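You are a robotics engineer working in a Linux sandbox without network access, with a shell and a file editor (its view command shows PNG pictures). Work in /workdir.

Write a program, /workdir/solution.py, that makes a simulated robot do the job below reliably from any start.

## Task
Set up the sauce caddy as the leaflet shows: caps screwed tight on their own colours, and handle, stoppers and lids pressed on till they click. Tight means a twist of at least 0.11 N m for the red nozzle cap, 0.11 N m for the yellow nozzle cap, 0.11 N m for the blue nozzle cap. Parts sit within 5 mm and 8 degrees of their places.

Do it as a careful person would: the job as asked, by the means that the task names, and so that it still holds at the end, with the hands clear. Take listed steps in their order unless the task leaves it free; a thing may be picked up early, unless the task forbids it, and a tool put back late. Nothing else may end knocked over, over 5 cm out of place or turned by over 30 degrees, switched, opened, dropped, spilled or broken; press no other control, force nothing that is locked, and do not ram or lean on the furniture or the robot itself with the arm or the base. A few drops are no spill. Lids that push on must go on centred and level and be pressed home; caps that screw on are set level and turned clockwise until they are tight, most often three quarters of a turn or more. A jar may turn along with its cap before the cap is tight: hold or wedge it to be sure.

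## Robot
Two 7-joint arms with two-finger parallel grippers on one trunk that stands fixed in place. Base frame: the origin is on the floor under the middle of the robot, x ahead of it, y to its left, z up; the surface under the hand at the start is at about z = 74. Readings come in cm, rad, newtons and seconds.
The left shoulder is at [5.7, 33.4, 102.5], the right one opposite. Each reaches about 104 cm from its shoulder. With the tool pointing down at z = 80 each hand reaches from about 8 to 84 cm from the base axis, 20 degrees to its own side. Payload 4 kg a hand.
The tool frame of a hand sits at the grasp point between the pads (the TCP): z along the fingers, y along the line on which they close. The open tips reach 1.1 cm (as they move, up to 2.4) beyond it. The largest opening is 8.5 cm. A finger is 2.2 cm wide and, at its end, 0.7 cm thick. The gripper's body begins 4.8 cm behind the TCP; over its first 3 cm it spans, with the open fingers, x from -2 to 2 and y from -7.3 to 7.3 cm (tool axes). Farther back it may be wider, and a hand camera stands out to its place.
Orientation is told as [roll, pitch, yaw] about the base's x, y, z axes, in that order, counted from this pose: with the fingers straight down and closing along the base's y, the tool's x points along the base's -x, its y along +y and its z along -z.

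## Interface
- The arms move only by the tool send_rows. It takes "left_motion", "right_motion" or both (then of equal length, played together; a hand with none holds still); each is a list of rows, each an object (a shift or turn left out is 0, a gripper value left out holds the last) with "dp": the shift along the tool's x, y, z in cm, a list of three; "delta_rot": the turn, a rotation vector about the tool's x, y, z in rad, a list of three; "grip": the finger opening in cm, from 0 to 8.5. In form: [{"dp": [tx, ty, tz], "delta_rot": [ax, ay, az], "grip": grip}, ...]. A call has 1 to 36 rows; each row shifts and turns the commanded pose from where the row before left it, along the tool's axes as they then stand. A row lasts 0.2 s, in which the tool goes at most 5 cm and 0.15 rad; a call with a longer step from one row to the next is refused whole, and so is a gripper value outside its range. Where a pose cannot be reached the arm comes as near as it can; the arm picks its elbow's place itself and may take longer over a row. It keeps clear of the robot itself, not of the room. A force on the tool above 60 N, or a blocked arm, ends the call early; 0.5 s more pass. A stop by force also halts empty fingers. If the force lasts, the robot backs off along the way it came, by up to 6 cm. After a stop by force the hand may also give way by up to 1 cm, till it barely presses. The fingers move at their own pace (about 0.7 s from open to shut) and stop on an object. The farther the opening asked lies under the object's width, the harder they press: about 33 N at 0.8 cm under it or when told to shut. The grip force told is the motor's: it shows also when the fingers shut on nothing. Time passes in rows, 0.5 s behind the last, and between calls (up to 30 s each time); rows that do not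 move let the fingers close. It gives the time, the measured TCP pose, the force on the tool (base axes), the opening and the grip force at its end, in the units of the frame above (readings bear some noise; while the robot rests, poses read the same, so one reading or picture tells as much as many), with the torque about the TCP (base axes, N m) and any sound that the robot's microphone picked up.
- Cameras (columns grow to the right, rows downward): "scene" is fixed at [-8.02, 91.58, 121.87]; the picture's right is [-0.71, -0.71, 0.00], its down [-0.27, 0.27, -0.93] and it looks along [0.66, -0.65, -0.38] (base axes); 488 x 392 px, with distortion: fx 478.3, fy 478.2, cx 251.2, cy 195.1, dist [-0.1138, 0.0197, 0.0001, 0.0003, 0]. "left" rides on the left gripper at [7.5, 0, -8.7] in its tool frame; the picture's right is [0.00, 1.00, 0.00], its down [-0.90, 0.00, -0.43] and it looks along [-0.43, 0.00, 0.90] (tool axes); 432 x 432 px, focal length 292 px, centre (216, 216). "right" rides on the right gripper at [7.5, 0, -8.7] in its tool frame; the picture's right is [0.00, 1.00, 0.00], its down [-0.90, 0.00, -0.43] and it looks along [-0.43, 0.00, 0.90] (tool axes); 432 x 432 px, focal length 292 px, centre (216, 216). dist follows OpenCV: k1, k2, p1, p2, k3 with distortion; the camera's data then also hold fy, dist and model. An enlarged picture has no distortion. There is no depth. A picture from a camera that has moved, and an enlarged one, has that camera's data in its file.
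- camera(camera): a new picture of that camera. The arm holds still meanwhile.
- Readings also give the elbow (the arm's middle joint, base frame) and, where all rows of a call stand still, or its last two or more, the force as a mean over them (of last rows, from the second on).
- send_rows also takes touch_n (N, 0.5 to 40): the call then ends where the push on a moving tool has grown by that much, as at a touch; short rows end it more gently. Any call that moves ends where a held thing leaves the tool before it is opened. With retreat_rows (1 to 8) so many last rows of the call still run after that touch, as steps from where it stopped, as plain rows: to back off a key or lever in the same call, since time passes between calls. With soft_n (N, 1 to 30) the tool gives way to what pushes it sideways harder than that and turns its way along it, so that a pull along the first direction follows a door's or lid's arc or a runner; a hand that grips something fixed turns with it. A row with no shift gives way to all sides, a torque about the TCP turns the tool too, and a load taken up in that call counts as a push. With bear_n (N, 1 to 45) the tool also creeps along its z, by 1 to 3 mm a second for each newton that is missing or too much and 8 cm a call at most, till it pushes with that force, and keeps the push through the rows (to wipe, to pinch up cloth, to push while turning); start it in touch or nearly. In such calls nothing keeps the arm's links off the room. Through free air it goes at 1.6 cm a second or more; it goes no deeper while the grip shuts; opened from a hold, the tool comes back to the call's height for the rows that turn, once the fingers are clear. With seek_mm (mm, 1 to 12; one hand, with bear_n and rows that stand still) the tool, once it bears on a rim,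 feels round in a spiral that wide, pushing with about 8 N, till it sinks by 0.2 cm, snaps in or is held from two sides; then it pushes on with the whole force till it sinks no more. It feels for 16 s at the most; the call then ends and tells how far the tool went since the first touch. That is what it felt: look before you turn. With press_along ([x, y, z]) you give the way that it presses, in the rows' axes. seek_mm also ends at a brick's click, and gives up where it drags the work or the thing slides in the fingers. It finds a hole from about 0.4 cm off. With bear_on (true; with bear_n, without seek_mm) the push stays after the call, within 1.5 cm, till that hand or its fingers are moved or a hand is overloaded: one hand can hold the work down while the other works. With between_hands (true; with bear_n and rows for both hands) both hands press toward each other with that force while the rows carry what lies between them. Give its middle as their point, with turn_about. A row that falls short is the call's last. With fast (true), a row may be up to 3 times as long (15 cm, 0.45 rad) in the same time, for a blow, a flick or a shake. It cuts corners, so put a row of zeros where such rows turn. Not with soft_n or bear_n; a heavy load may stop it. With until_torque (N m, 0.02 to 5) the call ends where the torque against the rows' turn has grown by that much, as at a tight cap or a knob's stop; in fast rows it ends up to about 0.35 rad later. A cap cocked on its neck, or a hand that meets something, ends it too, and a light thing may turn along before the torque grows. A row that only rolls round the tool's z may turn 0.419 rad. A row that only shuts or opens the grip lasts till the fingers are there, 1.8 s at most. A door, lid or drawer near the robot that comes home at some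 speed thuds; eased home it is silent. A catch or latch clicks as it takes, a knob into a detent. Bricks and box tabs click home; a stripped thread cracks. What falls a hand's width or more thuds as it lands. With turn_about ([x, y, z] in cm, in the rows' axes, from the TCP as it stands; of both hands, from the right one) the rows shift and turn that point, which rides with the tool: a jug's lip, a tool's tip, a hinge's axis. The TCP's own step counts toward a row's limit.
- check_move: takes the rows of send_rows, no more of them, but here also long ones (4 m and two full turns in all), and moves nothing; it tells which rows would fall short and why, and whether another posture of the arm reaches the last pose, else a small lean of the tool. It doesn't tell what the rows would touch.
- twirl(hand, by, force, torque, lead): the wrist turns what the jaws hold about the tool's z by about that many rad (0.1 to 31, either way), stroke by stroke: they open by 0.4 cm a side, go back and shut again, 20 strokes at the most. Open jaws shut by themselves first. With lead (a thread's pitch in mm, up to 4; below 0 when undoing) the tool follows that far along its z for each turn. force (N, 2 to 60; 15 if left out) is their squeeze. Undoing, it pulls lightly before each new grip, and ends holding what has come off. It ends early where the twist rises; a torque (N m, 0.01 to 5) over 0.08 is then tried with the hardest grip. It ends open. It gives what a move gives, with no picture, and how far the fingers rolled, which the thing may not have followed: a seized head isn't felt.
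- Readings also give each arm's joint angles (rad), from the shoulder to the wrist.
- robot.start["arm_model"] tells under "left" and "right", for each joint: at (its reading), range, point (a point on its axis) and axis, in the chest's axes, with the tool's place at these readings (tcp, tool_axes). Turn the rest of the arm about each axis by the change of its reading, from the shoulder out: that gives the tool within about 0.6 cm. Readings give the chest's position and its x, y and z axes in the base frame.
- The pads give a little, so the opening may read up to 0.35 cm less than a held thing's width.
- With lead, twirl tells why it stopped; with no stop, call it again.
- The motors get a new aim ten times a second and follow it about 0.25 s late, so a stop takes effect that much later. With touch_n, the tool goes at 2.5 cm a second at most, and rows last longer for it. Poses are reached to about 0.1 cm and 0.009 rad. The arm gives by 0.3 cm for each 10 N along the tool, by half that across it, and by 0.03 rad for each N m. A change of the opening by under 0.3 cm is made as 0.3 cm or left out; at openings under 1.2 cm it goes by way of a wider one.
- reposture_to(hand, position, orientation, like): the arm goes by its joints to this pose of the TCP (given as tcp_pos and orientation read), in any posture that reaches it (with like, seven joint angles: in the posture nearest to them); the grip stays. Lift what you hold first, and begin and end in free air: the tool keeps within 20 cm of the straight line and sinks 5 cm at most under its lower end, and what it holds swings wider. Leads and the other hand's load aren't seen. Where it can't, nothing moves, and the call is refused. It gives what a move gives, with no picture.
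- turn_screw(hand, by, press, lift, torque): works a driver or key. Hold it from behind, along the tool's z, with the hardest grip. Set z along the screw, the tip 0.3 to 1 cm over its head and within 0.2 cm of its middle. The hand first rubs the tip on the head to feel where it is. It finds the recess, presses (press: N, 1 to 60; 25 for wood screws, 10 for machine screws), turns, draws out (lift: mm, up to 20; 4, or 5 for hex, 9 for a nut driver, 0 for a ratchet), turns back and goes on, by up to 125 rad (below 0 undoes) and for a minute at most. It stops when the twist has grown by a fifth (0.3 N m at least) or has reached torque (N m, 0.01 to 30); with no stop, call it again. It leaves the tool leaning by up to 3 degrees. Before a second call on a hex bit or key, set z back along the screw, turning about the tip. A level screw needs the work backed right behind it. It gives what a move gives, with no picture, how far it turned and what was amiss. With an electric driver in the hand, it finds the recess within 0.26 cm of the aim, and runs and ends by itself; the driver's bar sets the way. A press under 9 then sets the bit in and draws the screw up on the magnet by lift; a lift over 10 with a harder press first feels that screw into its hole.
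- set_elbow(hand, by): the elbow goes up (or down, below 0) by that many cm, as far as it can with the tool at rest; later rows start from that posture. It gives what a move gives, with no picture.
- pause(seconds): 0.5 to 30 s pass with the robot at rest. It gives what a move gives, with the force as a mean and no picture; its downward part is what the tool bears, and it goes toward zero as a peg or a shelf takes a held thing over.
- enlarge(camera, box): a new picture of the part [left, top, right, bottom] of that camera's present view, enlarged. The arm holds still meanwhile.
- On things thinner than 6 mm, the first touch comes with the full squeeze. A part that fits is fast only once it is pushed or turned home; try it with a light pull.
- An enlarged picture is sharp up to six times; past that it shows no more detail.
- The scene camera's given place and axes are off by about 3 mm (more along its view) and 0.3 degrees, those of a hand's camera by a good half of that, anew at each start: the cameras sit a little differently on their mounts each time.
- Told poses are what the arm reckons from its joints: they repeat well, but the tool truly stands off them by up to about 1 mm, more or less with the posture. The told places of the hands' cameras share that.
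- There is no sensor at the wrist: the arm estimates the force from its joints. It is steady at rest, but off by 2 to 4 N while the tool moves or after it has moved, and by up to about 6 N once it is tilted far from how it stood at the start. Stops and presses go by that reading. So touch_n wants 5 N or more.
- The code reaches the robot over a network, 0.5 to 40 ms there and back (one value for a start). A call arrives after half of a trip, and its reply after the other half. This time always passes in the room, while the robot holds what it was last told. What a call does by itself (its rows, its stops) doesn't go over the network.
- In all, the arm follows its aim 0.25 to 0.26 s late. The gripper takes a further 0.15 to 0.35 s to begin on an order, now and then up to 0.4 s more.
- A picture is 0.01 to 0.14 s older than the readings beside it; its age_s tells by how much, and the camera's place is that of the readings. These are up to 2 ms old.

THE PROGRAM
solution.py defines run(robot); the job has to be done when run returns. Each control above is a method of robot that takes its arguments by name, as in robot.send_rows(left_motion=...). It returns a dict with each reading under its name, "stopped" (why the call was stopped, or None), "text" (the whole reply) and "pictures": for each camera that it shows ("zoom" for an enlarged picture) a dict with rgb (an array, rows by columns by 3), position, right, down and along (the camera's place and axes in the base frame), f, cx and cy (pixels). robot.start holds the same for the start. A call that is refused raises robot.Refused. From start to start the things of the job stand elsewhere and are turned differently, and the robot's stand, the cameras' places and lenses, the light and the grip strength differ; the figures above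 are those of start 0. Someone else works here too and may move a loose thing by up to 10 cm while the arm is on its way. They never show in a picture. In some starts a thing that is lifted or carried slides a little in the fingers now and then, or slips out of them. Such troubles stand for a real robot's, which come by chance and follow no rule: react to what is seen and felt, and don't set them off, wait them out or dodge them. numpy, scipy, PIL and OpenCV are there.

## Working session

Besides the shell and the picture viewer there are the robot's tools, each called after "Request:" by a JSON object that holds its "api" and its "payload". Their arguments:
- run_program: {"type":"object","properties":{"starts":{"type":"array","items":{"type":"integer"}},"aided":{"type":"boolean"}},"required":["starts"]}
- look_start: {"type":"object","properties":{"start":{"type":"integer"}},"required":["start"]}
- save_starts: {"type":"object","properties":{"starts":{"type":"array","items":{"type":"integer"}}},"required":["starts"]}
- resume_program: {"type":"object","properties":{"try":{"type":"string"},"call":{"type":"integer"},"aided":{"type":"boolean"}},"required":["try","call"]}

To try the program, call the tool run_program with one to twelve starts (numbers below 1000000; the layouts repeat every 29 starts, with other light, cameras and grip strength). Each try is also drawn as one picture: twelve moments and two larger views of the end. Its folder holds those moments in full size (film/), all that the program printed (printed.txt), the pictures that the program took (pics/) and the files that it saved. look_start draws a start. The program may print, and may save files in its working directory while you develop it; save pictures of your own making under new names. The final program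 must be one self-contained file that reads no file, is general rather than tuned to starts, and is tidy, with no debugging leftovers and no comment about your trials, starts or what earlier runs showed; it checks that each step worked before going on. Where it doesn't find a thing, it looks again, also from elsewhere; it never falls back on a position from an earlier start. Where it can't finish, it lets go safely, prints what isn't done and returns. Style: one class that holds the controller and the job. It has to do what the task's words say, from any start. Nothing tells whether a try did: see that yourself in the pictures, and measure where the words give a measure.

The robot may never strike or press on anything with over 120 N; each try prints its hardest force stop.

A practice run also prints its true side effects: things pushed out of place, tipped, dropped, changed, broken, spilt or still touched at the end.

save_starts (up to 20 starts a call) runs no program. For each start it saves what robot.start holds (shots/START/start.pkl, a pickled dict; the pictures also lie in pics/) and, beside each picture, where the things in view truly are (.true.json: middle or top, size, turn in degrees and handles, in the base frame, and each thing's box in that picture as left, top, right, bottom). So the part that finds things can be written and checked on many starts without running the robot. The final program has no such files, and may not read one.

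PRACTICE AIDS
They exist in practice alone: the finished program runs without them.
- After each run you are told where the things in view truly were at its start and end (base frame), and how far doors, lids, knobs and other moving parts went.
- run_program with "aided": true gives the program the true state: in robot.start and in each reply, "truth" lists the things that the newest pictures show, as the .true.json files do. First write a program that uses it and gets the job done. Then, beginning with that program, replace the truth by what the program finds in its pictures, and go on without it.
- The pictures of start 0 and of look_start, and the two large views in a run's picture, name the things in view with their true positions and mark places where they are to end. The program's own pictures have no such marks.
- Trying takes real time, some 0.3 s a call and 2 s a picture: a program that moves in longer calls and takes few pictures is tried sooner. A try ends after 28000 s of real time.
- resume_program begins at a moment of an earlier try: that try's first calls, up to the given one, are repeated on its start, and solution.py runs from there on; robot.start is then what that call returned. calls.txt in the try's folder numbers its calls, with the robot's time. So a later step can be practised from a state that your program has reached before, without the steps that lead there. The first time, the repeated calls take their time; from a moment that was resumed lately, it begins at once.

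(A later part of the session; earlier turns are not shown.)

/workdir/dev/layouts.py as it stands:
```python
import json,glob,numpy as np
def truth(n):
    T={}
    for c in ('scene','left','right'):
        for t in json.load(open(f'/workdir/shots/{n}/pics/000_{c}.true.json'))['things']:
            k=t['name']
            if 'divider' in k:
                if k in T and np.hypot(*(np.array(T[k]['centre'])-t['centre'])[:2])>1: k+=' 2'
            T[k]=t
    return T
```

```bash
cd /workdir/dev && cat build.py tail.py trace_tools.py && cat rep.py && cat t_case.py && ls ../runs | tail -30
```

```text
import sys,os
D='/workdir/dev/'
def source(): return ''.join(open(D+f).read() for f in ('core.py','parts.py','kin.py','head.py','arm.py','see.py','plan.py','job.py') if os.path.exists(D+f))
if __name__=='__main__':
    s=source(); open(D+'built.py','w').write(s)
    if len(sys.argv)>1: open('/workdir/solution.py','w').write(s+(open(D+sys.argv[1]).read() if sys.argv[1]!='final' else ''))
    print(len(s.split('\n')),'lines')


import sys
sys.path.insert(0, '/workdir/dev')
import trace_tools
run = trace_tools.traced(globals())
"""dev only: wraps the solution with logging"""
import time,pickle,functools,traceback,os,json,numpy as np
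NAMES={'peanut bottle':'peanut sauce bottle','chilli bottle':'chilli sauce bottle','soy bottle':'sweet soy sauce bottle','handle':'black carrying handle','shaker':'steel pepper shaker','green jar':'green topping jar','pink jar':'pink topping jar','green lid':'green jar lid'}
for c in('red','yellow','blue'): NAMES[c+' cap']=c+' nozzle cap'; NAMES[c+' stopper']=c+' tip stopper'
def traced(G):
    def run(robot):
        C=G['SauceCaddy']; log=open('log.txt','w'); t0=time.time(); S=dict(depth=0,truth={},calls=0,pics=0,c=None)
        opt=json.load(open('/workdir/dev/opt.json')) if os.path.exists('/workdir/dev/opt.json') else {}
        def out(*a): print('  '*S['depth']+' '.join(str(x) for x in a),file=log,flush=True)
        def P(T): return '[%.2f %.2f %.2f|t%.0f y%.0f]'%(*T[:3,3],np.degrees(min(G['tilt_of'](T),np.pi-G['tilt_of'](T))),np.degrees(np.arctan2(-T[0,1],T[1,1])))
        def err(p):
            if p.T is None: return 'NONE'
            ts=[t for t in S['truth'] if t['name']==NAMES.get(p.name) or ('divider' in p.name and 'divider' in t['name'])]
            if not ts: return ''
            m=G['middle_of'](p); t=min(ts,key=lambda t:np.linalg.norm(m-t['centre'])); d=m-t['centre']
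            return 'err %.2f,%.2f,%.2f t%.0f/%s'%(*d,np.degrees(G['tilt_of'](p.T)),t['tilt'])
        def F(x):
            if isinstance(x,np.ndarray) and x.shape==(4,4): return P(x)
            if hasattr(x,'name'): return x.name
            if hasattr(x,'image'): return 'view'
            if hasattr(x,'__dict__'): return '{'+' '.join(f'{k}={F(v)}' for k,v in vars(x).items())+'}'
            if isinstance(x,(float,np.floating)): return '%.2f'%x
            if isinstance(x,np.ndarray): return str(x.round(2).tolist())
            if isinstance(x,(list,tuple)): return '('+','.join(F(v) for v in x[:3])+')' if len(x)<4 else f'<{len(x)}>'
            return str(x)[:90]
        class R:
            start=robot.start; Refused=robot.Refused
            def __getattr__(s,n):
                def f(**k):
                    S['calls']+=1
                    r=getattr(robot,n)(**k)
                    if 'truth' in r and n=='camera': S['truth']=r['truth']
                    if n in('camera','enlarge'): out(f"#{S['calls']} {n}"); return r
                    if n=='check_move':
                        if 'every row is in' not in r['text']: out(f"#{S['calls']} CHECK",r['text'][:300].replace('\n',' '))
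                        return r
                    h=k.get('hand') or ('left' if 'left_motion' in k else 'right' if 'right_motion' in k else None)
                    extra=[l for l in r['text'].split('\n') if not l.startswith(('time_s','left_','right_','chest','left joints','right joints','ran all'))]
                    o={a:b for a,b in k.items() if not a.endswith('motion') and a not in('hand','like','press_along','position','orientation')}
                    if h:
                        T=G['pose'](r[h+'_tcp_pos'],G['Rotation'].from_euler('xyz',r[h+'_orientation']).as_matrix()*(-1,1,-1))
                        out(f"#{S['calls']} {n[:5]} {h[0]} n{len(k.get(h+'_motion',[]))} {o or ''} t{r['time_s']:.0f} {P(T)} w{r[h+'_gripper_width']} F{r[h+'_force']} q3,5,6,7={[round(r[h+'_joint angles'][i],1) for i in(2,4,5,6)]}",' '.join(extra)[:400 if n=='twirl' else 100].replace('the force on the tool changed by as much as was asked; the commanded pose','TOUCH'))
                    else: out(f"#{S['calls']} {n} M",r['left_torque'],r['right_torque'],' '.join(extra)[:100])
                    return r
                return f
        def things(): return {t.name:{k:getattr(t,k) for k in('T','mounted','fast','holds')} for t in(c.board,c.leaflet,c.tray,*c.parts)}
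        def wrap(n,quiet=False):
            f=getattr(C,n)
            @functools.wraps(f)
            def g(self,*a,**k):
                t=time.time(); a0=a
                if not quiet: out(f'> {n}',*[F(x) for x in a],f'@{t-t0:.0f}s')
                if n in('refit','refit_load') and len(a)==2 and not S.get('inref'):
                    v=a[1]; rec=dict(kind=n,arg=a[0] if n=='refit_load' else a[0].name,call=S['calls'],truth=S['truth'],things=things(),fixtures=[(i,T) for i,(_,T) in enumerate(self.fixtures)],state={k:x for k,x in self.state.items() if k.startswith(('left','right'))},
                        held={h:l and {**vars(l),'part':l.part.name} for h,l in self.held.items()},view=dict(hand=v.hand,told=v.told,T=v.T,f=v.f,centre=v.centre,size=v.size),white=self.white,
                        png=G['cv2'].imencode('.png',(v.image*self.white).round().clip(0,255).astype(np.uint8))[1])
                    with open('fits.pkl','ab') as fh: pickle.dump(rec,fh)
                S['depth']+=1
                try: r=f(self,*a,**k)
                except Exception as e:
                    S['depth']-=1; out(f'! {n}',repr(e)[:300]); raise
                S['depth']-=1
                if n in('refit','refit_load'):
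                    a=(a[0],a[1]); p=self.root(a[0]) if n=='refit' else self.held[a[0]].part
                    out(f'= {n} {p.name} {r is None or r} m{self.match(p,p.T,list(a0[1:])):.2f} {P(p.T)} {err(p)}', P(self.held[a[0]].local) if n=='refit_load' else '')
                    if opt.get('draw'):
                        import dv; v=a[1]; v.rgb=(v.image*self.white).clip(0,255).astype(np.uint8); dv.Image.fromarray(dv.draw(v,[(e.shape,e.T) for e in self.stack(p)[:1 if p is self.tray else 9]],1.5)).save(f"fit{S['calls']:04d}_{n}.jpg")
                elif n=='seek': out(f'= seek {a[0].name} q{a[0].quality:.2f}',F(r),err(G['Record'](**{**vars(a[0]),'T':r})),f'{time.time()-t:.1f}s')
                elif quiet or r is not None: out(f'= {n}',F(r),f'{time.time()-t:.1f}s')
                return r
            setattr(C,n,g)
        for n in 'survey relocate pick place release bring press start_thread tighten twist_test screw recover persist reposture take_over inspect put_down identify check_hanging withdraw'.split():
            if hasattr(C,n): wrap(n)
        for n in 'refit refit_load next_move best_press best_stroke seek'.split(): wrap(n,True)
        ins=C.inspect; lr=C.look_round
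        def look_round(self,item):
            S['round']=lr(self,item); S['nr']=S.get('nr',0)+1
            pickle.dump(dict(item=item.name,things=things(),truth=S['truth'],views=[dict(hand=v.hand,told=v.told,T=v.T,f=v.f,centre=v.centre,size=v.size,image=(v.image*100).round().astype(np.uint8),hands=[(None,T) for _,T in v.hands]) for v in S['round']]),open(f"round{S['calls']:04d}.pkl",'wb'))
            return list(S['round'])
        def inspect(self):
            ins(self); out('INSPECT',*[f"{p.name}:{self.match(p,p.T,S['round']):.2f}" for p in self.known(self.leaflet)])
        C.inspect=inspect; C.look_round=look_round
        ov=C.overview
        def overview(self,views,scatter):
            ov(self,views,scatter)
            if not S.get('saved'):
                S['saved']=1; pickle.dump([(v.hand,v.told,(v.image*100).round().astype(np.uint8)) for v in views],open('views.pkl','wb'))
        C.overview=overview
        ce=C.check_ends; sh=G['shows_hole']
        def shows_hole(v,p):
            r=sh(v,p); S['nz']=S.get('nz',0)+1
            pickle.dump(dict(view={k:getattr(v,k) for k in('T','f','centre','size')},image=(v.image*100).round().astype(np.uint8),T=p.T,name=p.name,truth=S['truth']),open(f"zoom{S['calls']:04d}.pkl",'wb')); return r
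        def check_ends(self,p):
            T=p.T; ce(self,p); out('= check_ends',p.name,'FLIPPED' if T[:3,2]@p.T[:3,2]<0 else 'kept',err(p))
        G['shows_hole']=shows_hole; C.check_ends=check_ends
        if opt.get('drop'):
            pk=C.pick; D=opt['drop']; rng=np.random.default_rng([D['seed'],int(abs(robot.start['left_tcp_pos'][0])*100)]); done=set()
            def pick(self,part,move):
                giving=any(self.held.values()); r=pk(self,part,move); key=(part.name,len(self.stack(part)))
                if r and not giving and key not in done:
                    done.add(key)
                    if rng.random()<D['p'].get(part.name.split()[-1]+'+'*(key[1]>1),0):
                        h=move.hand; high=rng.uniform(*D['h']); tilt=rng.uniform(*D['tilt'])*rng.choice([-1,1]); way=rng.uniform(0,7)
                        if 'lid' in part.name or 'stopper' in part.name or 'cap' in part.name: tilt*=D.get('more',1)
                        out('DROP',part.name,'h%.1f tilt%.2f'%(high,tilt)); T=G['raised'](self.tcp(h),high); self.glide(h,T); room=self.room(h)[1]
                        for k in range(12):
                            T2=G['nudged'](T,np.r_[0,0,0,np.cos(way+k*.53),np.sin(way+k*.53),0]*tilt)
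                            if all(room(U)>.5 and G['strain'](h,U)<9 for U in G['steps']([T,T2],1,.1)):
                                try: self.glide(h,T2); break
                                except RuntimeError: pass
                        self.held[h]=None; self.grip(h,self.opening(h)+1.5); self.call('pause',seconds=1); self.update(part,self.settled(part,part.T)); S['rec']=S.get('rec',0)-1
                        raise RuntimeError('TEST')
                return r
            C.pick=pick
            G['print']=lambda s:None if 'TEST' in s else print(s)
        c=C(R())
        rc=C.recover
        def recover(self,*a):
            S['rec']=S.get('rec',0)+1
            if S['rec']>opt.get('setbacks',99): raise SystemExit
            return rc(self,*a)
        C.recover=recover
        def save(tag):
            st={k:getattr(c,k) for k in('mount_error','parked','snaps')}; st['things']={t.name:{k:getattr(t,k) for k in('T','mounted','fast','holds')} for t in(c.board,c.leaflet,c.tray,*c.parts)}
            st['fixtures']=c.fixtures; st['call']=S['calls']; pickle.dump(st,open(f'state_{tag}.pkl','wb'))
        ps=C.persist
        def persist(self,part):
            save(part.name.replace(' ','_')); out(f"STATE {part.name} after call {S['calls']}")
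            if opt.get('until')==part.name: raise SystemExit
            r=ps(self,part)
            if not G['is_done'](part) and not opt.get('drop'): raise SystemExit
        C.persist=persist
        if opt.get('resume'):
            st=pickle.load(open(opt['resume'],'rb')); C.survey=lambda self:None
            for k in('mount_error','parked','snaps','fixtures'): setattr(c,k,st[k])
            for t in(c.board,c.leaflet,c.tray,*c.parts): vars(t).update({k:v for k,v in st['things'][t.name].items() if k!='holds'})
            S['calls']=st['call']
        if opt.get('exp'):
            ns=dict(G); ns['out']=out; exec(open('/workdir/dev/'+opt['exp']).read(),ns); c.run=lambda:ns['exp'](c)
        try: c.run()
        except SystemExit: pass
        except Exception: out(traceback.format_exc()); print(traceback.format_exc()[-600:])
        out('END',time.time()-t0,c.state['time_s']); print('real %.0f s, robot %.0f s, calls %d'%(time.time()-t0,c.state['time_s'],S['calls']))
    return run
"""short report of run logs"""
import sys,re
for d in sys.argv[1:]:
    L=open(d+'/log.txt').read().split('\n'); print('==',d,L[-2][:60]); call=0; part=''; tw=[]; times=[]
    for l in L:
        s=l.strip(); m=re.match(r'#(\d+)',s)
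        if m: call=int(m[1])
        m=re.match(r'STATE (.*) after',s)
        if m: part=m[1]
        m=re.match(r'= refit\w* (.*?) (True|False) m(\S+) .*?\] ?(?:err (\S+) t(\d+)/(\d+))?',s)
        why=None
        if m:
            e=[abs(float(x)) for x in m[4].split(',')] if m[4] else [0,0,0]
            if m[2]=='False' or not float(m[3])>0.55 or max(e[:2])>0.22 or e[2]>0.35 or m[5] and abs(int(m[5])-int(m[6]))>4: why=1
        if s.startswith(('!','> relocate','> recover','> reposture','> put_down','DROP')) or 'FLIPPED' in s or 'CHECK' in s and 'CHECK' not in prev or 'seek_mm' in s or 'left the tool' in s or 'thud' in s or 'crack' in s or 'pace' in s: why=1
        if 'touch_n\': 10' in s and 'stopped' in s: why=1
        if s.startswith('= twist_test'): tw.append(s.split()[2])
        if 'fingers rolled' in s: tw.append(s[s.index('fingers rolled')+16:][:70].replace('strokes: ','/').replace('stopped: the twist at the wrist rose to the torque asked for','ok'))
        if s.startswith('= next_move') and (float(re.search(r'cost=(\S+?)[ }]',s)[1])>3.5 or 'goal=None' in s): why=1
        if why: print(f'{call} [{part}]',re.sub(r' q3,5,6,7=\[.*?\]','',s)[:230])
        prev=s
    print('twist',tw)
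    print('snaps',[(re.match(r'#(\d+)',l.strip())[1],(re.search(r"bear_n': (\d+)",l) or [0,'-'])[1]) for l in L if 'snap' in l and l.strip().startswith('#')])
"""replays a relocation and plans: t_case.py RUN:call ..."""
from t_round import *
from t_dry import P
import os
def case(a):
    d,call=a.split(':'); fs=sorted(glob.glob(f'/workdir/runs/{d}/round*.pkl')); f=next(f for f in fs if int(f[-8:-4])>=int(call))
    c,p,views,r=load(f[14:]); st=pickle.load(open(os.path.dirname(f)+'/state_left_divider.pkl','rb'))
    c.fixtures=[(STAND,c.leaflet.T),(NEIGHBOURS,c.board.T)]+[(CLIPS[k=='handle'],st['things'][k]['T']) for k in('left divider','right divider','handle')]
    return c,p,views,r
if __name__=='__main__':
  for a in sys.argv[1:]:
    c,p,views,r=case(a); T=c.seek(p,views,.55,True); t=time.time()
    ts=[(t['centre'],t['tilt']) for t in r['truth'] if t['name']==NAMES.get(p.name) or 'divider' in p.name and 'divider' in t['name'] and t['tilt']>5]
    if T is None: print(a,p.name,'NONE',ts); continue
    c.update(p,T)
    try: m=c.next_move(p); s=f"{m.hand} w{m.width:.1f}/{m.opening:.1f} tilt{m.tilt:.2f} y{inverse(m.local)[1,3]:.1f} {P(m.tool)} c{m.cost:.1f} {'HAND' if m.goal is None else P(m.goal)}"
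    except RuntimeError: s='FAIL picks=%d'%len(list(c.moves(p,p.T,SIDE,lambda:25)))
    print(a,p.name,'q%.2f'%p.quality,middle_of(p).round(1),round(np.degrees(tilt_of(T))),ts,s,'%.0fs'%(time.time()-t),flush=True)
011_start0
012_start1
013_start1
013_start14
013_start15
013_start18
013_start3
013_start7
014_start2
015_start2
015_start4
016_start0
016_start1
016_start10
016_start14
016_start6
016_start7
017_start14
018_start14
018_start3
018_start6
018_start7
018_start8
018_start9
019_start13
019_start16
019_start17
019_start18
019_start19
019_start4
```

```bash
cd /workdir/dev && cat t_dry.py t_all.py t_round.py lint.py; nproc; free -g; df -h /workdir | tail -1
```

```text
"""planner dry run on true layouts: t_dry.py LAYOUT[:STATION[:SEED]] ...; prints costly or failed steps"""
import sys,time,pickle,warnings; sys.path.insert(0,'/workdir/dev'); warnings.simplefilter('ignore')
from built import *
from layouts import truth
from trace_tools import NAMES
import dv
def P(T): return '[%.0f %.0f %.0f|t%.0f y%.0f]'%(*T[:3,3],np.degrees(min(tilt_of(T),np.pi-tilt_of(T))),np.degrees(np.arctan2(-T[0,1],T[1,1])))
def scene(n,m=None,seed=0):
    rng=np.random.default_rng(seed); S0=dv.station(n); S=dv.station(n if m is None else m); M=S@inverse(S0); t=truth(n)
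    c=SauceCaddy(Record(start=pickle.load(open(f'/workdir/shots/{n}/start.pkl','rb'))))
    c.board.T=S@pose((-7,26.5,74)); c.tray.T=S@pose((-5,26.5,BOARD)); c.leaflet.T=S@pose((13.5,26.5,74.5),turn(Y*np.pi/6))
    divs=[v for k,v in t.items() if 'divider' in k]
    for p in c.parts:
        v=divs.pop() if 'divider' in p.name else t.get(NAMES[p.name]) if p.name in NAMES else None
        if v is None: continue
        xy=apply(M,v['centre']); axes=S[:3,:3]
        if v['tilt']>45: axes=turn(Z*rng.uniform(0,7))@turn(Y*np.pi/2)
        elif v['tilt']>8: axes=(c.edge_lean(p,xy) or [np.eye(3)])[0]
        p.T=c.settled(p,resting(p.shape,axes,*xy[:2],BOARD))
    c.fixtures=[(STAND,c.leaflet.T),(NEIGHBOURS,c.board.T)]+[(CLIPS[p.shape is HANDLE],p.T) for p in c.parts[:3]]
    for p in c.parts:
        if p.T is None: p.T=c.free_spots(p)[-1]
    return c
def dry(c,tag,thr=4):
    out=[]; t0=time.time()
    def note(p,what,cost,extra=''):
        if not cost<thr: out.append(f'{p.name} {what} {cost:.1f} {extra}')
    for p in c.parts:
        for k in range(4):
            t=time.time(); src=P(p.T)
            try: m=c.next_move(p)
            except RuntimeError as e: out.append(f'FAIL {p.name} at {src} {time.time()-t:.0f}s'); break
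            kind='HAND' if m.goal is None else 'seat' if is_seat(m.goal) else 'STAGE'+P(m.goal)
            note(p,kind,m.cost if kind[0]!='S' else m.cost+100,f'{m.hand[0]} {P(m.tool)} tilt{m.tilt:.1f} {time.time()-t:.0f}s')
            if kind[0]!='S': break
            p.T=m.goal
        else: out.append('LOOP '+p.name)
        p.T=p.base.T@p.seat; p.mounted=True
        try:
            if p.fastening=='screw':
                m=c.best_stroke(p); note(p,'stroke',m.cost,f'arc {m.arc:.1f}'); b=p.base; m2=c.best_move(b,b.T); note(p,'lift',m2.cost if m2 else np.inf); p.T=raised(p.T,-.48)
                if m2:
                    h=OTHER[m2.hand]; side=grasp(b,SIDE_HOLDS[0],-np.pi/2); off=meeting(h); st=off@inverse(side)
                    note(p,'meet',strain(h,off)+min(strain(m2.hand,st@s@inverse(m2.local)) for s in spins()))
                    g=c.gaps(c.body(4.96,b,inverse(side)),off,c.obstacles(*c.stack(b))).min()
                    if g<1.2: out.append(f'{p.name} meeting gap {g:.1f}')
                    m3=c.best_move(b,st,hands=[m2.hand],giver=[(gripper(5.0).whole,off)]); note(p,'back',m3.cost if m3 else np.inf)
            if p.fastening=='press': m=c.best_press(p); note(p,'press',m.cost,P(m.tool))
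        except RuntimeError as e: out.append(f'FAIL {e}')
    print(tag,'%.0fs'%(time.time()-t0),' | '.join(out),flush=True)
if __name__=='__main__':
    for a in sys.argv[1:]: dry(scene(*map(int,a.split(':'))),a)
"""survey replay on all recorded view sets; prints only what is off"""
import sys,warnings,glob; sys.path.insert(0,'/workdir/dev'); warnings.simplefilter('ignore')
from t_survey import *
import t_seek
for d in sys.argv[1:]:
    n=int(re.search(r'start(\d+)',d)[1])
    c,views=t_seek.load(n) if '013_' in d else loadrun(d)[:2]
    t=time.time(); replay(c,views); T=truth(n%29); out=[]; qs=[]
    for p in c.parts:
        q=np.nan if p.T is None else c.match(p,p.T,c.clearest(p,p.T,views,6)); e=err(p,T); qs.append(q)
        v=[float(x) for x in re.findall(r'-?\d+\.?\d*',e)]
        if e=='NONE' or not q>0.62 or v and (max(map(abs,v[:3]))>.25 or abs(min(v[3],180-v[3])-min(v[4],180-v[4]))>6): out.append(f'{p.name} q{q:.2f} {e}')
    print(d[-11:],'%.0fs'%(time.time()-t),'meanq %.2f'%np.nanmean(qs),'leaf %.2f'%c.leaflet.quality,' | '.join(out))
"""replay of look_round views"""
import sys,pickle,glob,time; sys.path.insert(0,'/workdir/dev')
from built import *
from trace_tools import NAMES
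import dv
def load(f,opening=8.5):
    r=pickle.load(open(glob.glob('/workdir/runs/'+f)[0],'rb')); c=SauceCaddy(Record(start={})); c.byname={t.name:t for t in(c.board,c.leaflet,c.tray,*c.parts)}
    for k,v in r['things'].items(): vars(c.byname[k]).update({a:b for a,b in v.items() if a!='holds'})
    views=[]
    for v in r['views']:
        v=Record(**v); v.rgb=(v.image*2.0).clip(0,255).astype(np.uint8); v.image=(v.image/100).astype(np.float32); v.hands=[(gripper(opening),v.hands[0][1]),(gripper(8.5).whole,v.hands[1][1])]; views.append(v)
    return c,c.byname[r['item']],views,r
def crop(v,point,half,size=330,things=()):
    s=size/(2*half); im=dv.draw(v,things,s); u=(project(v,point)*s).astype(int).clip(size//2,im.shape[0]-size//2)
    return im[u[1]-size//2:u[1]+size//2,u[0]-size//2:u[0]+size//2]
import ast,builtins,sys,symtable,re
src=open('/workdir/dev/built.py').read(); tree=ast.parse(src); top=symtable.symtable(src,'b','exec')
G={s.get_name() for s in top.get_symbols() if s.is_assigned() or s.is_imported() or s.is_namespace()}|set(dir(builtins)); used=set()
def walk(t):
    for s in t.get_symbols():
        if s.is_global() and s.is_referenced():
            used.add(s.get_name())
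            if s.get_name() not in G: print('undefined',s.get_name(),'in',t.get_name())
        if t.get_type()=='function' and s.is_local() and not s.is_referenced() and s.get_name() not in('_','self','.0') and not re.search(r'\b%s\b.*\b%s\b'%(s.get_name(),s.get_name()),ast.get_source_segment(src,next(n for n in ast.walk(tree) if isinstance(n,(ast.FunctionDef,ast.Lambda,ast.GeneratorExp)) and n.lineno==t.get_lineno())) or '',re.S): print('unused local',s.get_name(),'in',t.get_name())
    for c in t.get_children(): walk(c)
walk(top)
print('unused globals',[g for g in G-used-set(dir(builtins))-{'run'}])
cls=next(n for n in tree.body if isinstance(n,ast.ClassDef)); M={n.name:n for n in cls.body if isinstance(n,ast.FunctionDef)}
A={n.attr for n in ast.walk(cls) if isinstance(n,ast.Attribute) and isinstance(n.value,ast.Name) and n.value.id=='self' and isinstance(n.ctx,ast.Store)}
U=set()
for n in ast.walk(cls):
    if isinstance(n,ast.Attribute) and isinstance(n.value,ast.Name) and n.value.id=='self':
        U.add(n.attr)
        if n.attr not in M and n.attr not in A: print('no attr',n.attr,n.lineno)
F={n.name:n for n in tree.body if isinstance(n,ast.FunctionDef)}
for n in ast.walk(tree):
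    if isinstance(n,ast.Call) and not any(isinstance(a,ast.Starred) for a in n.args):
        f=M.get(n.func.attr) if isinstance(n.func,ast.Attribute) and getattr(n.func.value,'id',0)=='self' else F.get(getattr(n.func,'id',0))
        if f:
            k=len(f.args.args)-(f.name in M and f is M[f.name]); g=len(n.args)+len(n.keywords)
            if len(n.args)>k and not f.args.vararg or g<k-len(f.args.defaults): print('arity',f.name,n.lineno)
print('unused methods',set(M)-U-{'run','__init__','screw','press'}); print('long lines',sum(len(l)>120 for l in src.split('\n')),max(map(len,src.split('\n'))))
2
               total        used        free      shared  buff/cache   available
Mem:               3           0           3           0           0           3
Swap:              0           0           0
/dev/vda        252G  3.3G   78G   5% /
```

```bash
cd /workdir/dev && echo '{"draw":0,"setbacks":8}' > opt.json && python3 build.py && python3 lint.py && export OMP_NUM_THREADS=1 && (timeout 550 python3 t_dry.py 5 11 12 15 7 > /tmp/dry1.txt 2>&1 & timeout 550 python3 t_dry.py 14 13 16 17 18 19 > /tmp/dry2.txt 2>&1; wait; cat /tmp/dry1.txt /tmp/dry2.txt)
```

```text
1768 lines
unused globals ['y']
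unused methods set()
long lines 21 146
5 30s peanut bottle HAND 5.1 l [82 38 77|t18 y-105] tilt1.3 6s
11 30s peanut bottle HAND 5.0 l [74 35 77|t0 y-105] tilt1.6 7s
12 23s 
15 28s peanut bottle HAND 5.6 l [85 9 77|t20 y-105] tilt1.6 6s
7 41s pink jar HAND 6.5 r [37 -49 77|t10 y-105] tilt1.6 17s
14 25s left divider seat 5.3 r [84 -32 81|t15 y-83] tilt0.2 1s
13 27s 
16 27s 
17 35s pink jar HAND 6.5 r [48 -50 77|t0 y-105] tilt1.6 13s
18 32s shaker HAND 5.4 r [28 -56 77|t10 y-105] tilt1.6 8s
19 26s 
```

```bash
cd /workdir/dev && python3 build.py final && mkdir -p v020 && cp core.py parts.py kin.py head.py arm.py see.py plan.py job.py v020/ && tail -5 ../solution.py
```

```text
1768 lines
        print(f"Not done: {', '.join(undone)}." if undone else "The caddy is set up.")


def run(robot):
    SauceCaddy(robot).run()
```

Request:
{"api": "run_program", "payload": {"starts": [5,11,12,15,7,14]}}

```text
start 5: the program ran to its end; ended at 1423 s after 864 calls; force stops 0; side effects: none; picture: runs/020_start5/film.png
truly, at the start (base frame, cm): short orange divider middle [68.4, -17.6, 76.8], turned -91.0 degrees; short orange divider middle [68.1, -32.6, 76.8], turned -91.0 degrees; chilli sauce bottle middle [69.1, 27.7, 80.7], turned -165.0 degrees; peanut sauce bottle middle [81.6, 37.2, 76.3], turned 86.0 degrees; sweet soy sauce bottle middle [63.6, 19.3, 80.7], turned -14.0 degrees; green topping jar middle [69.6, 4.2, 78.2], turned -81.0 degrees; pink topping jar middle [52.5, -40.1, 78.2], turned 0.0 degrees; steel pepper shaker middle [41.5, -32.3, 79.2], turned 158.0 degrees; black carrying handle middle [62.7, -25.0, 81.0], turned -91.0 degrees; red nozzle cap middle [46.5, 42.5, 76.9], turned -69.0 degrees; red tip stopper middle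 [44.9, 14.0, 75.8], turned -177.0 degrees; yellow nozzle cap middle [46.3, 2.3, 76.9], turned -79.0 degrees; yellow tip stopper middle [40.1, 39.6, 75.0], turned -94.0 degrees; blue nozzle cap middle [41.2, 19.5, 76.9], turned -75.0 degrees; blue tip stopper middle [62.2, 42.0, 75.8], turned 123.0 degrees; green jar lid middle [57.3, -30.2, 75.6], turned -54.0 degrees
truly, at the end (base frame, cm): short orange divider middle [58.4, -1.5, 77.2], turned -1.0 degrees; short orange divider middle [58.5, 4.5, 77.2], turned -1.0 degrees; chilli sauce bottle middle [61.5, 7.2, 81.1], turned -116.0 degrees; peanut sauce bottle middle [61.5, 1.5, 81.1], turned 6.0 degrees; sweet soy sauce bottle middle [61.3, -4.5, 81.1], turned -114.0 degrees; green topping jar middle [55.8, 7.6, 78.6], turned -139.0 degrees; pink topping jar middle [55.6, -4.4, 78.6], turned 90.0 degrees; steel pepper shaker middle [55.5, 1.6, 79.6], turned 51.0 degrees; black carrying handle middle [58.4, 1.5, 81.4], turned 89.0 degrees; red nozzle cap middle [61.5, 7.2, 88.0], turned -167.0 degrees; red tip stopper middle [61.5, 7.2, 89.7], turned 47.0 degrees; yellow nozzle cap middle [61.5, 1.5, 88.0], turned -128.0 degrees; yellow tip stopper middle [61.5, 1.5, 89.7], turned -41.0 degrees; blue nozzle cap middle [61.3, -4.5, 88.0], turned -164.0 degrees; blue tip stopper middle [61.3, -4.5, 89.7], turned -179.0 degrees; green jar lid middle [55.8, 7.6, 81.7], turned -45.0 degrees
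Setback: the left hand met something on its way.
Setback: the fingers missed the red cap.
The caddy is set up.

start 11: the program ran to its end; ended at 1405 s after 868 calls; force stops 0; side effects: none; picture: runs/020_start11/film.png
truly, at the start (base frame, cm): short orange divider middle [75.7, -20.7, 76.8], turned -76.0 degrees; short orange divider middle [79.4, -35.2, 76.8], turned -76.0 degrees; chilli sauce bottle middle [38.7, 14.7, 80.7], turned -85.0 degrees; peanut sauce bottle middle [74.0, 33.6, 76.4], turned 98.0 degrees; sweet soy sauce bottle middle [71.0, 1.1, 80.7], turned -157.0 degrees; green topping jar middle [64.4, -18.6, 78.2], turned 55.0 degrees; pink topping jar middle [62.1, -41.5, 78.2], turned -166.0 degrees; steel pepper shaker middle [53.9, -41.6, 79.2], turned 12.0 degrees; black carrying handle middle [72.2, -29.3, 81.0], turned -76.0 degrees; red nozzle cap middle [45.8, 25.7, 76.9], turned -179.0 degrees; red tip stopper middle [49.6, 4.2, 75.8], turned -112.0 degrees; yellow nozzle cap middle [58.0, 9.1, 76.9], turned 30.0 degrees; yellow tip stopper middle [51.2, 35.0, 75.8], turned -6.0 degrees; blue nozzle cap middle [60.8, 40.3, 76.5], turned -78.0 degrees; blue tip stopper middle [46.3, 20.9, 75.8], turned -132.0 degrees; green jar lid middle [43.9, -13.6, 75.4], turned 145.0 degrees
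truly, at the end (base frame, cm): short orange divider middle [61.9, -7.7, 77.2], turned 14.0 degrees; chilli sauce bottle middle [62.7, 1.7, 81.1], turned -103.0 degrees; peanut sauce bottle middle [64.1, -4.1, 81.1], turned 45.0 degrees; sweet soy sauce bottle middle [65.5, -9.9, 81.1], turned 46.0 degrees; green topping jar middle [56.8, 0.5, 78.6], turned -130.0 degrees; pink topping jar middle [59.7, -11.3, 78.6], turned -22.0 degrees; steel pepper shaker middle [58.2, -5.4, 79.6], turned -81.0 degrees; black carrying handle middle [61.1, -4.8, 81.4], turned -76.0 degrees; red nozzle cap middle [62.7, 1.7, 88.0], turned 39.0 degrees; red tip stopper middle [62.7, 1.7, 89.7], turned 20.0 degrees; yellow nozzle cap middle [64.1, -4.1, 88.0], turned -147.0 degrees; yellow tip stopper middle [64.1, -4.1, 89.7], turned 79.0 degrees; blue nozzle cap middle [65.5, -9.9, 88.0], turned -135.0 degrees; blue tip stopper middle [65.5, -9.9, 89.7], turned 107.0 degrees; green jar lid middle [56.8, 0.5, 81.7], turned -84.0 degrees; pink jar lid middle [59.7, -11.3, 81.7], turned -90.0 degrees
Setback: a pose is out of the left arm's reach.
The caddy is set up.

start 12: the program ran to its end; ended at 1366 s after 813 calls; force stops 0; side effects: none; picture: runs/020_start12/film.png
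truly, at the start (base frame, cm): short orange divider middle [78.7, -17.0, 76.8], turned -78.0 degrees; short orange divider middle [81.9, -31.6, 76.8], turned -78.0 degrees; chilli sauce bottle middle [62.3, 28.6, 80.7], turned -157.0 degrees; peanut sauce bottle middle [45.3, 19.4, 80.7], turned -114.0 degrees; sweet soy sauce bottle middle [59.2, 14.6, 80.7], turned 29.0 degrees; green topping jar middle [63.6, -18.2, 78.2], turned -43.0 degrees; pink topping jar middle [58.9, -41.7, 78.2], turned -20.0 degrees; steel pepper shaker middle [50.1, -14.9, 79.2], turned -10.0 degrees; black carrying handle middle [74.9, -25.5, 81.0], turned -78.0 degrees; red nozzle cap middle [45.5, 10.2, 76.9], turned 176.0 degrees; red tip stopper middle [53.2, 12.9, 75.8], turned -111.0 degrees; yellow nozzle cap middle [54.2, -5.7, 76.9], turned -140.0 degrees; yellow tip stopper middle [40.9, 35.4, 75.8], turned 0.0 degrees; blue nozzle cap middle [71.0, 37.8, 76.6], turned -24.0 degrees; blue tip stopper middle [41.2, 41.7, 75.0], turned 47.0 degrees; green jar lid middle [51.5, -31.5, 75.3], turned -125.0 degrees
truly, at the end (base frame, cm): short orange divider middle [65.2, -3.7, 77.2], turned 12.0 degrees; short orange divider middle [63.9, 2.1, 77.2], turned 12.0 degrees; chilli sauce bottle middle [66.3, 5.6, 81.1], turned 152.0 degrees; peanut sauce bottle middle [67.5, -0.1, 81.1], turned -11.0 degrees; sweet soy sauce bottle middle [68.7, -6.0, 81.1], turned -86.0 degrees; green topping jar middle [60.3, 4.5, 78.6], turned -177.0 degrees; pink topping jar middle [62.9, -7.3, 78.6], turned 91.0 degrees; steel pepper shaker middle [61.6, -1.5, 79.6], turned -14.0 degrees; black carrying handle middle [64.5, -0.8, 81.4], turned -78.0 degrees; red nozzle cap middle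 [66.3, 5.6, 88.0], turned -154.0 degrees; red tip stopper middle [66.3, 5.6, 89.7], turned -94.0 degrees; yellow nozzle cap middle [67.5, -0.1, 88.0], turned 5.0 degrees; yellow tip stopper middle [67.5, -0.1, 89.7], turned -111.0 degrees; blue nozzle cap middle [68.8, -6.0, 88.0], turned 123.0 degrees; blue tip stopper middle [68.8, -6.0, 89.7], turned -59.0 degrees; green jar lid middle [60.3, 4.5, 81.7], turned 1.0 degrees
The caddy is set up.

start 15: the program ran to its end; ended at 1330 s after 829 calls; force stops 0; side effects: none; picture: runs/020_start15/film.png
truly, at the start (base frame, cm): short orange divider middle [66.3, -37.2, 76.8], turned -97.0 degrees; short orange divider middle [64.6, -52.1, 76.8], turned -97.0 degrees; chilli sauce bottle middle [45.7, 21.1, 80.7], turned -56.0 degrees; peanut sauce bottle middle [84.5, 7.3, 76.3], turned -101.0 degrees; sweet soy sauce bottle middle [67.9, -26.7, 80.7], turned -83.0 degrees; green topping jar middle [56.4, -31.6, 78.2], turned 175.0 degrees; pink topping jar middle [41.1, -27.5, 78.2], turned -46.0 degrees; steel pepper shaker middle [56.5, -57.1, 79.2], turned -37.0 degrees; black carrying handle middle [60.0, -44.0, 81.0], turned -97.0 degrees; red nozzle cap middle [62.2, 23.1, 76.9], turned -140.0 degrees; red tip stopper middle [47.5, -4.6, 75.8], turned -26.0 degrees; yellow nozzle cap middle [53.8, -2.1, 76.9], turned 119.0 degrees; yellow tip stopper middle [51.9, 15.4, 75.8], turned 84.0 degrees; blue nozzle cap middle [40.9, -5.5, 76.6], turned 6.0 degrees; blue tip stopper middle [62.6, 14.3, 75.8], turned 77.0 degrees; green jar lid middle [37.3, -35.1, 75.4], turned -107.0 degrees
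truly, at the end (base frame, cm): short orange divider middle [58.0, -20.0, 77.2], turned -7.0 degrees; chilli sauce bottle middle [62.1, -11.5, 81.1], turned -178.0 degrees; peanut sauce bottle middle [61.5, -17.1, 81.1], turned 8.0 degrees; sweet soy sauce bottle middle [60.7, -23.3, 81.1], turned 150.0 degrees; green topping jar middle [56.1, -10.7, 78.6], turned -141.0 degrees; pink topping jar middle [54.8, -22.4, 78.6], turned -142.0 degrees; steel pepper shaker middle [55.4, -16.8, 79.6], turned -69.0 degrees; black carrying handle middle [58.4, -17.0, 81.4], turned 83.0 degrees; red nozzle cap middle [62.1, -11.5, 88.0], turned 55.0 degrees; red tip stopper middle [62.1, -11.5, 89.7], turned -5.0 degrees; yellow nozzle cap middle [61.5, -17.1, 88.0], turned -76.0 degrees; yellow tip stopper middle [61.5, -17.1, 89.7], turned -149.0 degrees; blue nozzle cap middle [60.7, -23.3, 88.0], turned 135.0 degrees; blue tip stopper middle [60.7, -23.3, 89.7], turned 18.0 degrees; green jar lid middle [56.1, -10.7, 81.7], turned 20.0 degrees; pink jar lid middle [54.8, -22.4, 81.7], turned -106.0 degrees
Setback: a pose is out of the right arm's reach.
The caddy is set up.

start 7: the program ran to its end; ended at 1366 s after 816 calls; force stops 0; side effects: none; picture: runs/020_start7/film.png
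truly, at the start (base frame, cm): short orange divider middle [56.8, -19.0, 76.8], turned -86.0 degrees; short orange divider middle [57.8, -33.9, 76.8], turned -86.0 degrees; chilli sauce bottle middle [33.1, 38.6, 80.7], turned 174.0 degrees; peanut sauce bottle middle [26.2, 27.5, 80.7], turned 41.0 degrees; sweet soy sauce bottle middle [47.6, 17.7, 80.7], turned -15.0 degrees; green topping jar middle [44.4, -19.5, 78.2], turned -143.0 degrees; pink topping jar middle [37.3, -47.8, 76.4], turned 8.0 degrees; steel pepper shaker middle [43.9, -42.5, 79.2], turned 161.0 degrees; black carrying handle middle [51.8, -26.8, 81.0], turned -86.0 degrees; red nozzle cap middle [58.0, 28.5, 76.6], turned 176.0 degrees; red tip stopper middle [53.4, 23.3, 75.8], turned 26.0 degrees; yellow nozzle cap middle [54.5, 6.7, 76.9], turned 99.0 degrees; yellow tip stopper middle [35.3, 27.2, 75.8], turned 76.0 degrees; blue nozzle cap middle [26.5, 0.3, 76.7], turned 57.0 degrees; blue tip stopper middle [26.3, 39.8, 75.8], turned 108.0 degrees; green jar lid middle [28.4, -26.1, 75.4], turned 24.0 degrees
truly, at the end (base frame, cm): short orange divider middle [45.5, -3.6, 77.2], turned -176.0 degrees; short orange divider middle [45.1, 2.4, 77.2], turned 4.0 degrees; chilli sauce bottle middle [47.7, 5.4, 81.1], turned -155.0 degrees; peanut sauce bottle middle [48.3, -0.4, 81.1], turned 153.0 degrees; sweet soy sauce bottle middle [48.6, -6.4, 81.1], turned -137.0 degrees; green topping jar middle [41.8, 5.4, 78.6], turned -77.0 degrees; pink topping jar middle [42.7, -6.9, 78.6], turned -7.0 degrees; steel pepper shaker middle [41.9, -0.7, 79.6], turned 132.0 degrees; black carrying handle middle [45.3, -0.6, 81.4], turned 94.0 degrees; red nozzle cap middle [47.7, 5.4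, 88.0], turned -11.0 degrees; red tip stopper middle [47.7, 5.4, 89.7], turned 99.0 degrees; yellow nozzle cap middle [48.3, -0.4, 88.0], turned -125.0 degrees; yellow tip stopper middle [48.3, -0.4, 89.7], turned 110.0 degrees; blue nozzle cap middle [48.6, -6.4, 88.0], turned 167.0 degrees; blue tip stopper middle [48.6, -6.4, 89.7], turned -80.0 degrees; green jar lid middle [41.8, 5.4, 81.7], turned 140.0 degrees
The caddy is set up.

start 14: the program ran to its end; ended at 1365 s after 828 calls; force stops 0; side effects: none; picture: runs/020_start14/film.png
truly, at the start (base frame, cm): short orange divider middle [81.8, -16.8, 76.8], turned -81.0 degrees; short orange divider middle [84.0, -31.7, 76.8], turned -81.0 degrees; chilli sauce bottle middle [54.7, 23.0, 80.7], turned -168.0 degrees; peanut sauce bottle middle [66.9, 40.0, 80.7], turned 107.0 degrees; sweet soy sauce bottle middle [70.5, 14.7, 80.7], turned -118.0 degrees; green topping jar middle [65.7, -17.6, 78.2], turned 102.0 degrees; pink topping jar middle [67.9, -38.6, 78.2], turned -82.0 degrees; steel pepper shaker middle [54.1, -15.2, 79.2], turned -161.0 degrees; black carrying handle middle [77.5, -25.1, 81.0], turned -81.0 degrees; red nozzle cap middle [51.0, 9.3, 76.9], turned 153.0 degrees; red tip stopper middle [63.5, -12.2, 75.8], turned -180.0 degrees; yellow nozzle cap middle [59.5, 16.2, 76.9], turned 149.0 degrees; yellow tip stopper middle [47.5, 38.9, 75.8], turned 68.0 degrees; blue nozzle cap middle [77.6, 36.2, 76.6], turned 103.0 degrees; blue tip stopper middle [61.9, 34.3, 75.8], turned -134.0 degrees; green jar lid middle [58.9, -34.0, 75.6], turned -68.0 degrees
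truly, at the end (base frame, cm): short orange divider middle [68.2, 3.3, 77.2], turned 9.0 degrees; short orange divider middle [69.1, -2.6, 77.2], turned 9.0 degrees; chilli sauce bottle middle [70.7, 6.5, 81.1], turned 150.0 degrees; peanut sauce bottle middle [71.7, 0.7, 81.1], turned 85.0 degrees; sweet soy sauce bottle middle [72.8, -5.3, 81.1], turned -121.0 degrees; green topping jar middle [64.8, 5.9, 78.6], turned 132.0 degrees; pink topping jar middle [66.7, -5.9, 78.6], turned 102.0 degrees; steel pepper shaker middle [65.6, -0.2, 79.6], turned 10.0 degrees; black carrying handle middle [68.7, 0.3, 81.4], turned 99.0 degrees; red nozzle cap middle [70.7, 6.5, 88.0], turned -45.0 degrees; red tip stopper middle [70.7, 6.5, 89.7], turned -54.0 degrees; yellow nozzle cap middle [71.8, 0.7, 88.0], turned 92.0 degrees; yellow tip stopper middle [71.8, 0.7, 89.7], turned -161.0 degrees; blue nozzle cap middle [72.8, -5.3, 88.0], turned 114.0 degrees; blue tip stopper middle [72.8, -5.3, 89.7], turned 74.0 degrees; green jar lid middle [64.8, 5.9, 81.7], turned -48.0 degrees
Setback: the right divider cannot be put down as it is held.
The caddy is set up.
```

View /workdir/runs/020_start5/film.png

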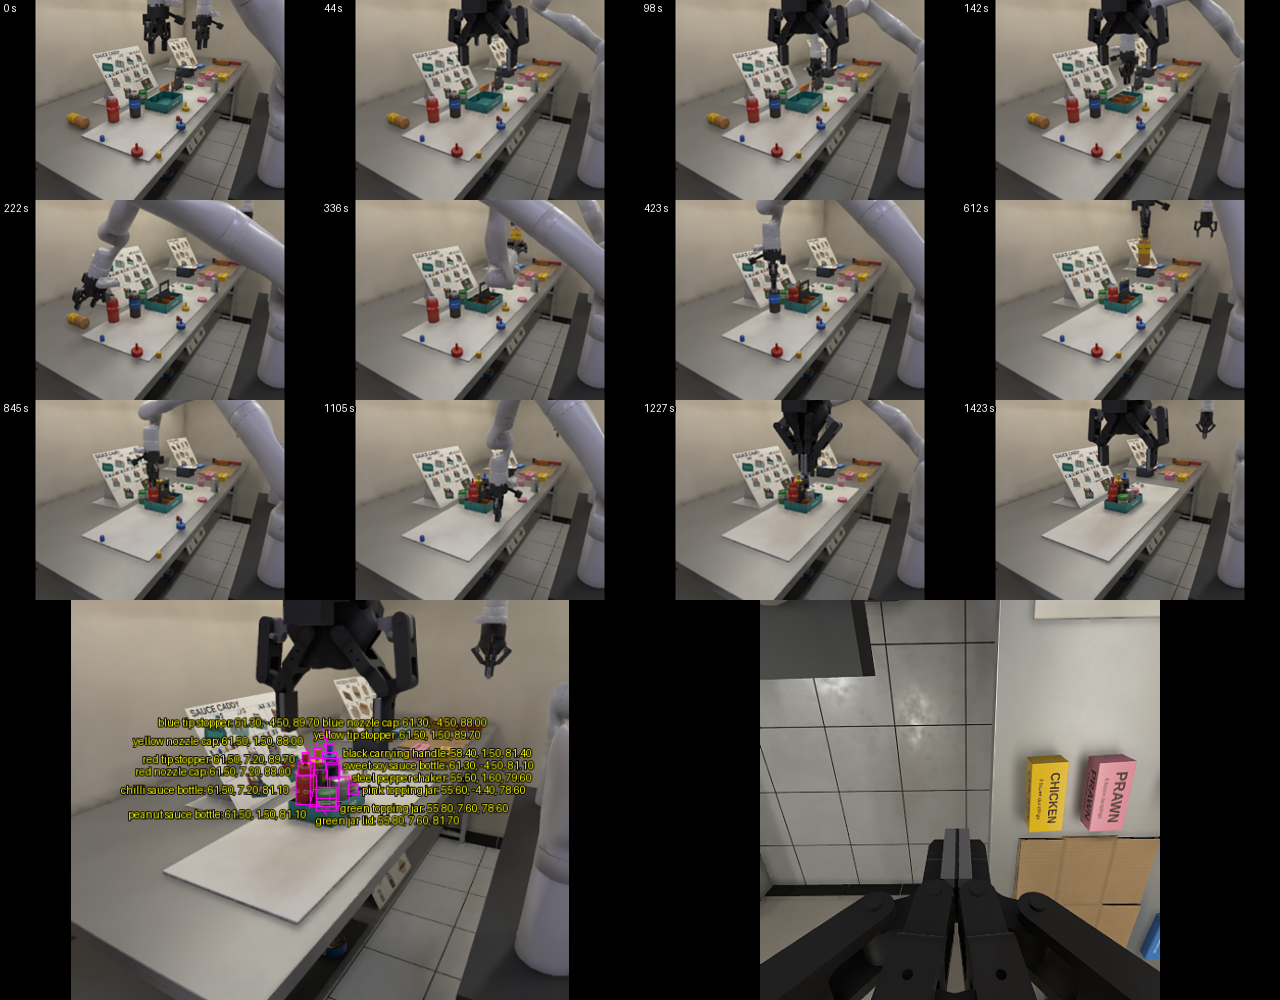

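```bash
cd /workdir/runs/020_start5 && ls && ls pics | wc -l && head -c 1500 calls.txt && echo ... && cat printed.txt
```

```text
calls.txt
film
film.png
pics
printed.txt
solution.py
278
1 0.3 s camera
2 0.3 s camera
3 0.4 s check_move
4 3.9 s send_rows
5 8.5 s reposture_to
6 8.6 s check_move
7 10.5 s send_rows
8 12.5 s set_elbow
9 12.5 s camera
10 12.8 s check_move
11 15.4 s send_rows
12 15.4 s camera
13 15.5 s check_move
14 19.0 s send_rows
15 19.0 s camera
16 19.0 s check_move
17 21.1 s send_rows
18 21.1 s camera
19 21.2 s check_move
20 25.5 s send_rows
21 25.5 s camera
22 25.5 s check_move
23 29.1 s send_rows
24 29.1 s camera
25 29.1 s check_move
26 33.8 s send_rows
27 38.4 s reposture_to
28 38.5 s check_move
29 44.4 s send_rows
30 46.5 s set_elbow
31 46.5 s camera
32 46.5 s check_move
33 49.1 s send_rows
34 49.1 s camera
35 49.1 s check_move
36 52.7 s send_rows
37 52.7 s camera
38 52.7 s check_move
39 54.8 s send_rows
40 54.8 s camera
41 54.8 s check_move
42 59.1 s send_rows
43 59.2 s camera
44 59.2 s check_move
45 62.7 s send_rows
46 62.7 s camera
47 89.5 s send_rows
48 89.6 s check_move
49 94.1 s send_rows
50 94.1 s camera
51 94.2 s check_move
52 98.1 s send_rows
53 99.2 s send_rows
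54 99.2 s check_move
55 100.9 s send_rows
56 101.0 s check_move
57 106.3 s send_rows
58 106.3 s camera
59 106.4 s check_move
60 107.8 s send_rows
61 107.8 s camera
62 108.8 s send_rows
63 108.8 s check_move
64 112.0 s send_rows
65 113.4 s send_rows
66 113.4 s check_move
67 115.3 s send_rows
68 115.3 s camera
69 116.5 s send_rows
70 116.6 s check_move
71 121.3 s send_rows
72 121.3 s camera
73 121.4 s check_move
74 125.3 s send_rows
75 126.6 s send_rows
76 126.6 s check_move
...
Setback: the left hand met something on its way.
Setback: the fingers missed the red cap.
The caddy is set up.
```

```bash
cd /workdir/runs/020_start5 && ls pics | head -8 && python3 - <<'E'
L=[l.split() for l in open('calls.txt')]
s=''
for i,l in enumerate(L):
    c={'camera':'C','check_move':'.','send_rows':'s','reposture_to':'R','set_elbow':'E','pause':'p','twirl':'W','enlarge':'Z'}[l[3]]
    if i%100==0: s+=f'\n{i+1} {l[1]} '
    s+=c
print(s)
E
```

```text
000_left.json
000_left.png
000_right.json
000_right.png
000_scene.json
000_scene.png
001_left.json
001_left.png

1 0.3 CC.sR.sEC.sC.sC.sC.sC.sC.sR.sEC.sC.sC.sC.sC.sCs.sC.ss.s.sC.sCs.ss.sCs.sC.ss.s.sC.sC.ss.sCs.sC.ssss.s
101 156.0 .sC.sC.ss.sCs.sC.ss.ssss.s.sRs.sEC.ss.s.ss.ssEC.s.ss.sCs.sC.sC.sCs.ssC.ss.s.sECs.sC.ssss.s.ssR.sC.sC
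201 366.1 s.ss.sC.sEs.sC.sssss.s.sC.sC.ss.sCs.sC.ss.s.sC.sCsss.ss.sCs.sEC.ss.s.sC.sC.ss.sC.sC.sssssssssssssss.
301 511.4 s.sC.ss.sC.sCs.ssEC.sss.sWspspsps.s.sC.sss.s.ssR.sC.sCs.ss.sCs.sC.sssss.ss.sC.sC.sCs.sC.ss.s.sC.sCs.
401 682.4 ss.sC.sC.sssssssssssss.s.sC.ssss.sC.sCs.ssEC.sss.sWspsps.ss.sC.ssss.s.ssR.sC.sCss.ss.sCs.ssC.ss.s.sC
501 871.1 .sC.ss.sC.sC.sssssss.s.sC.ss.sC.sCs.ssEC.sss.sWspsps.ss.sC.ssss.s.ssR.sC.sCs.ss.sCs.sCZs.sC.ss.s.sC.
601 1063.2 sC.ss.sCs.sC.ss.ssss.ss.sCZs.sC.sss.s.ssC.sCs.ss.sCs.sC.s.sss.ss.sCZs.sC.ss.s.sC.sC.ss.sCs.sC.s.ssss
701 1184.0 .s.sRs.sC.ss.s.sC.sCss.ss.sCs.sC.ss.s.sC.sC.ss.sCs.sC.ss.s.sC.sCs.ss.sCs.sEC.ssss.s.sC.sCss.ss.sCs.s
801 1328.1 C.sss.sss.s.sRs.ssEC.sss.s.ssC.sC.ss.sCs.sC.s.sss.ss.sC.sC.sC.sR
```

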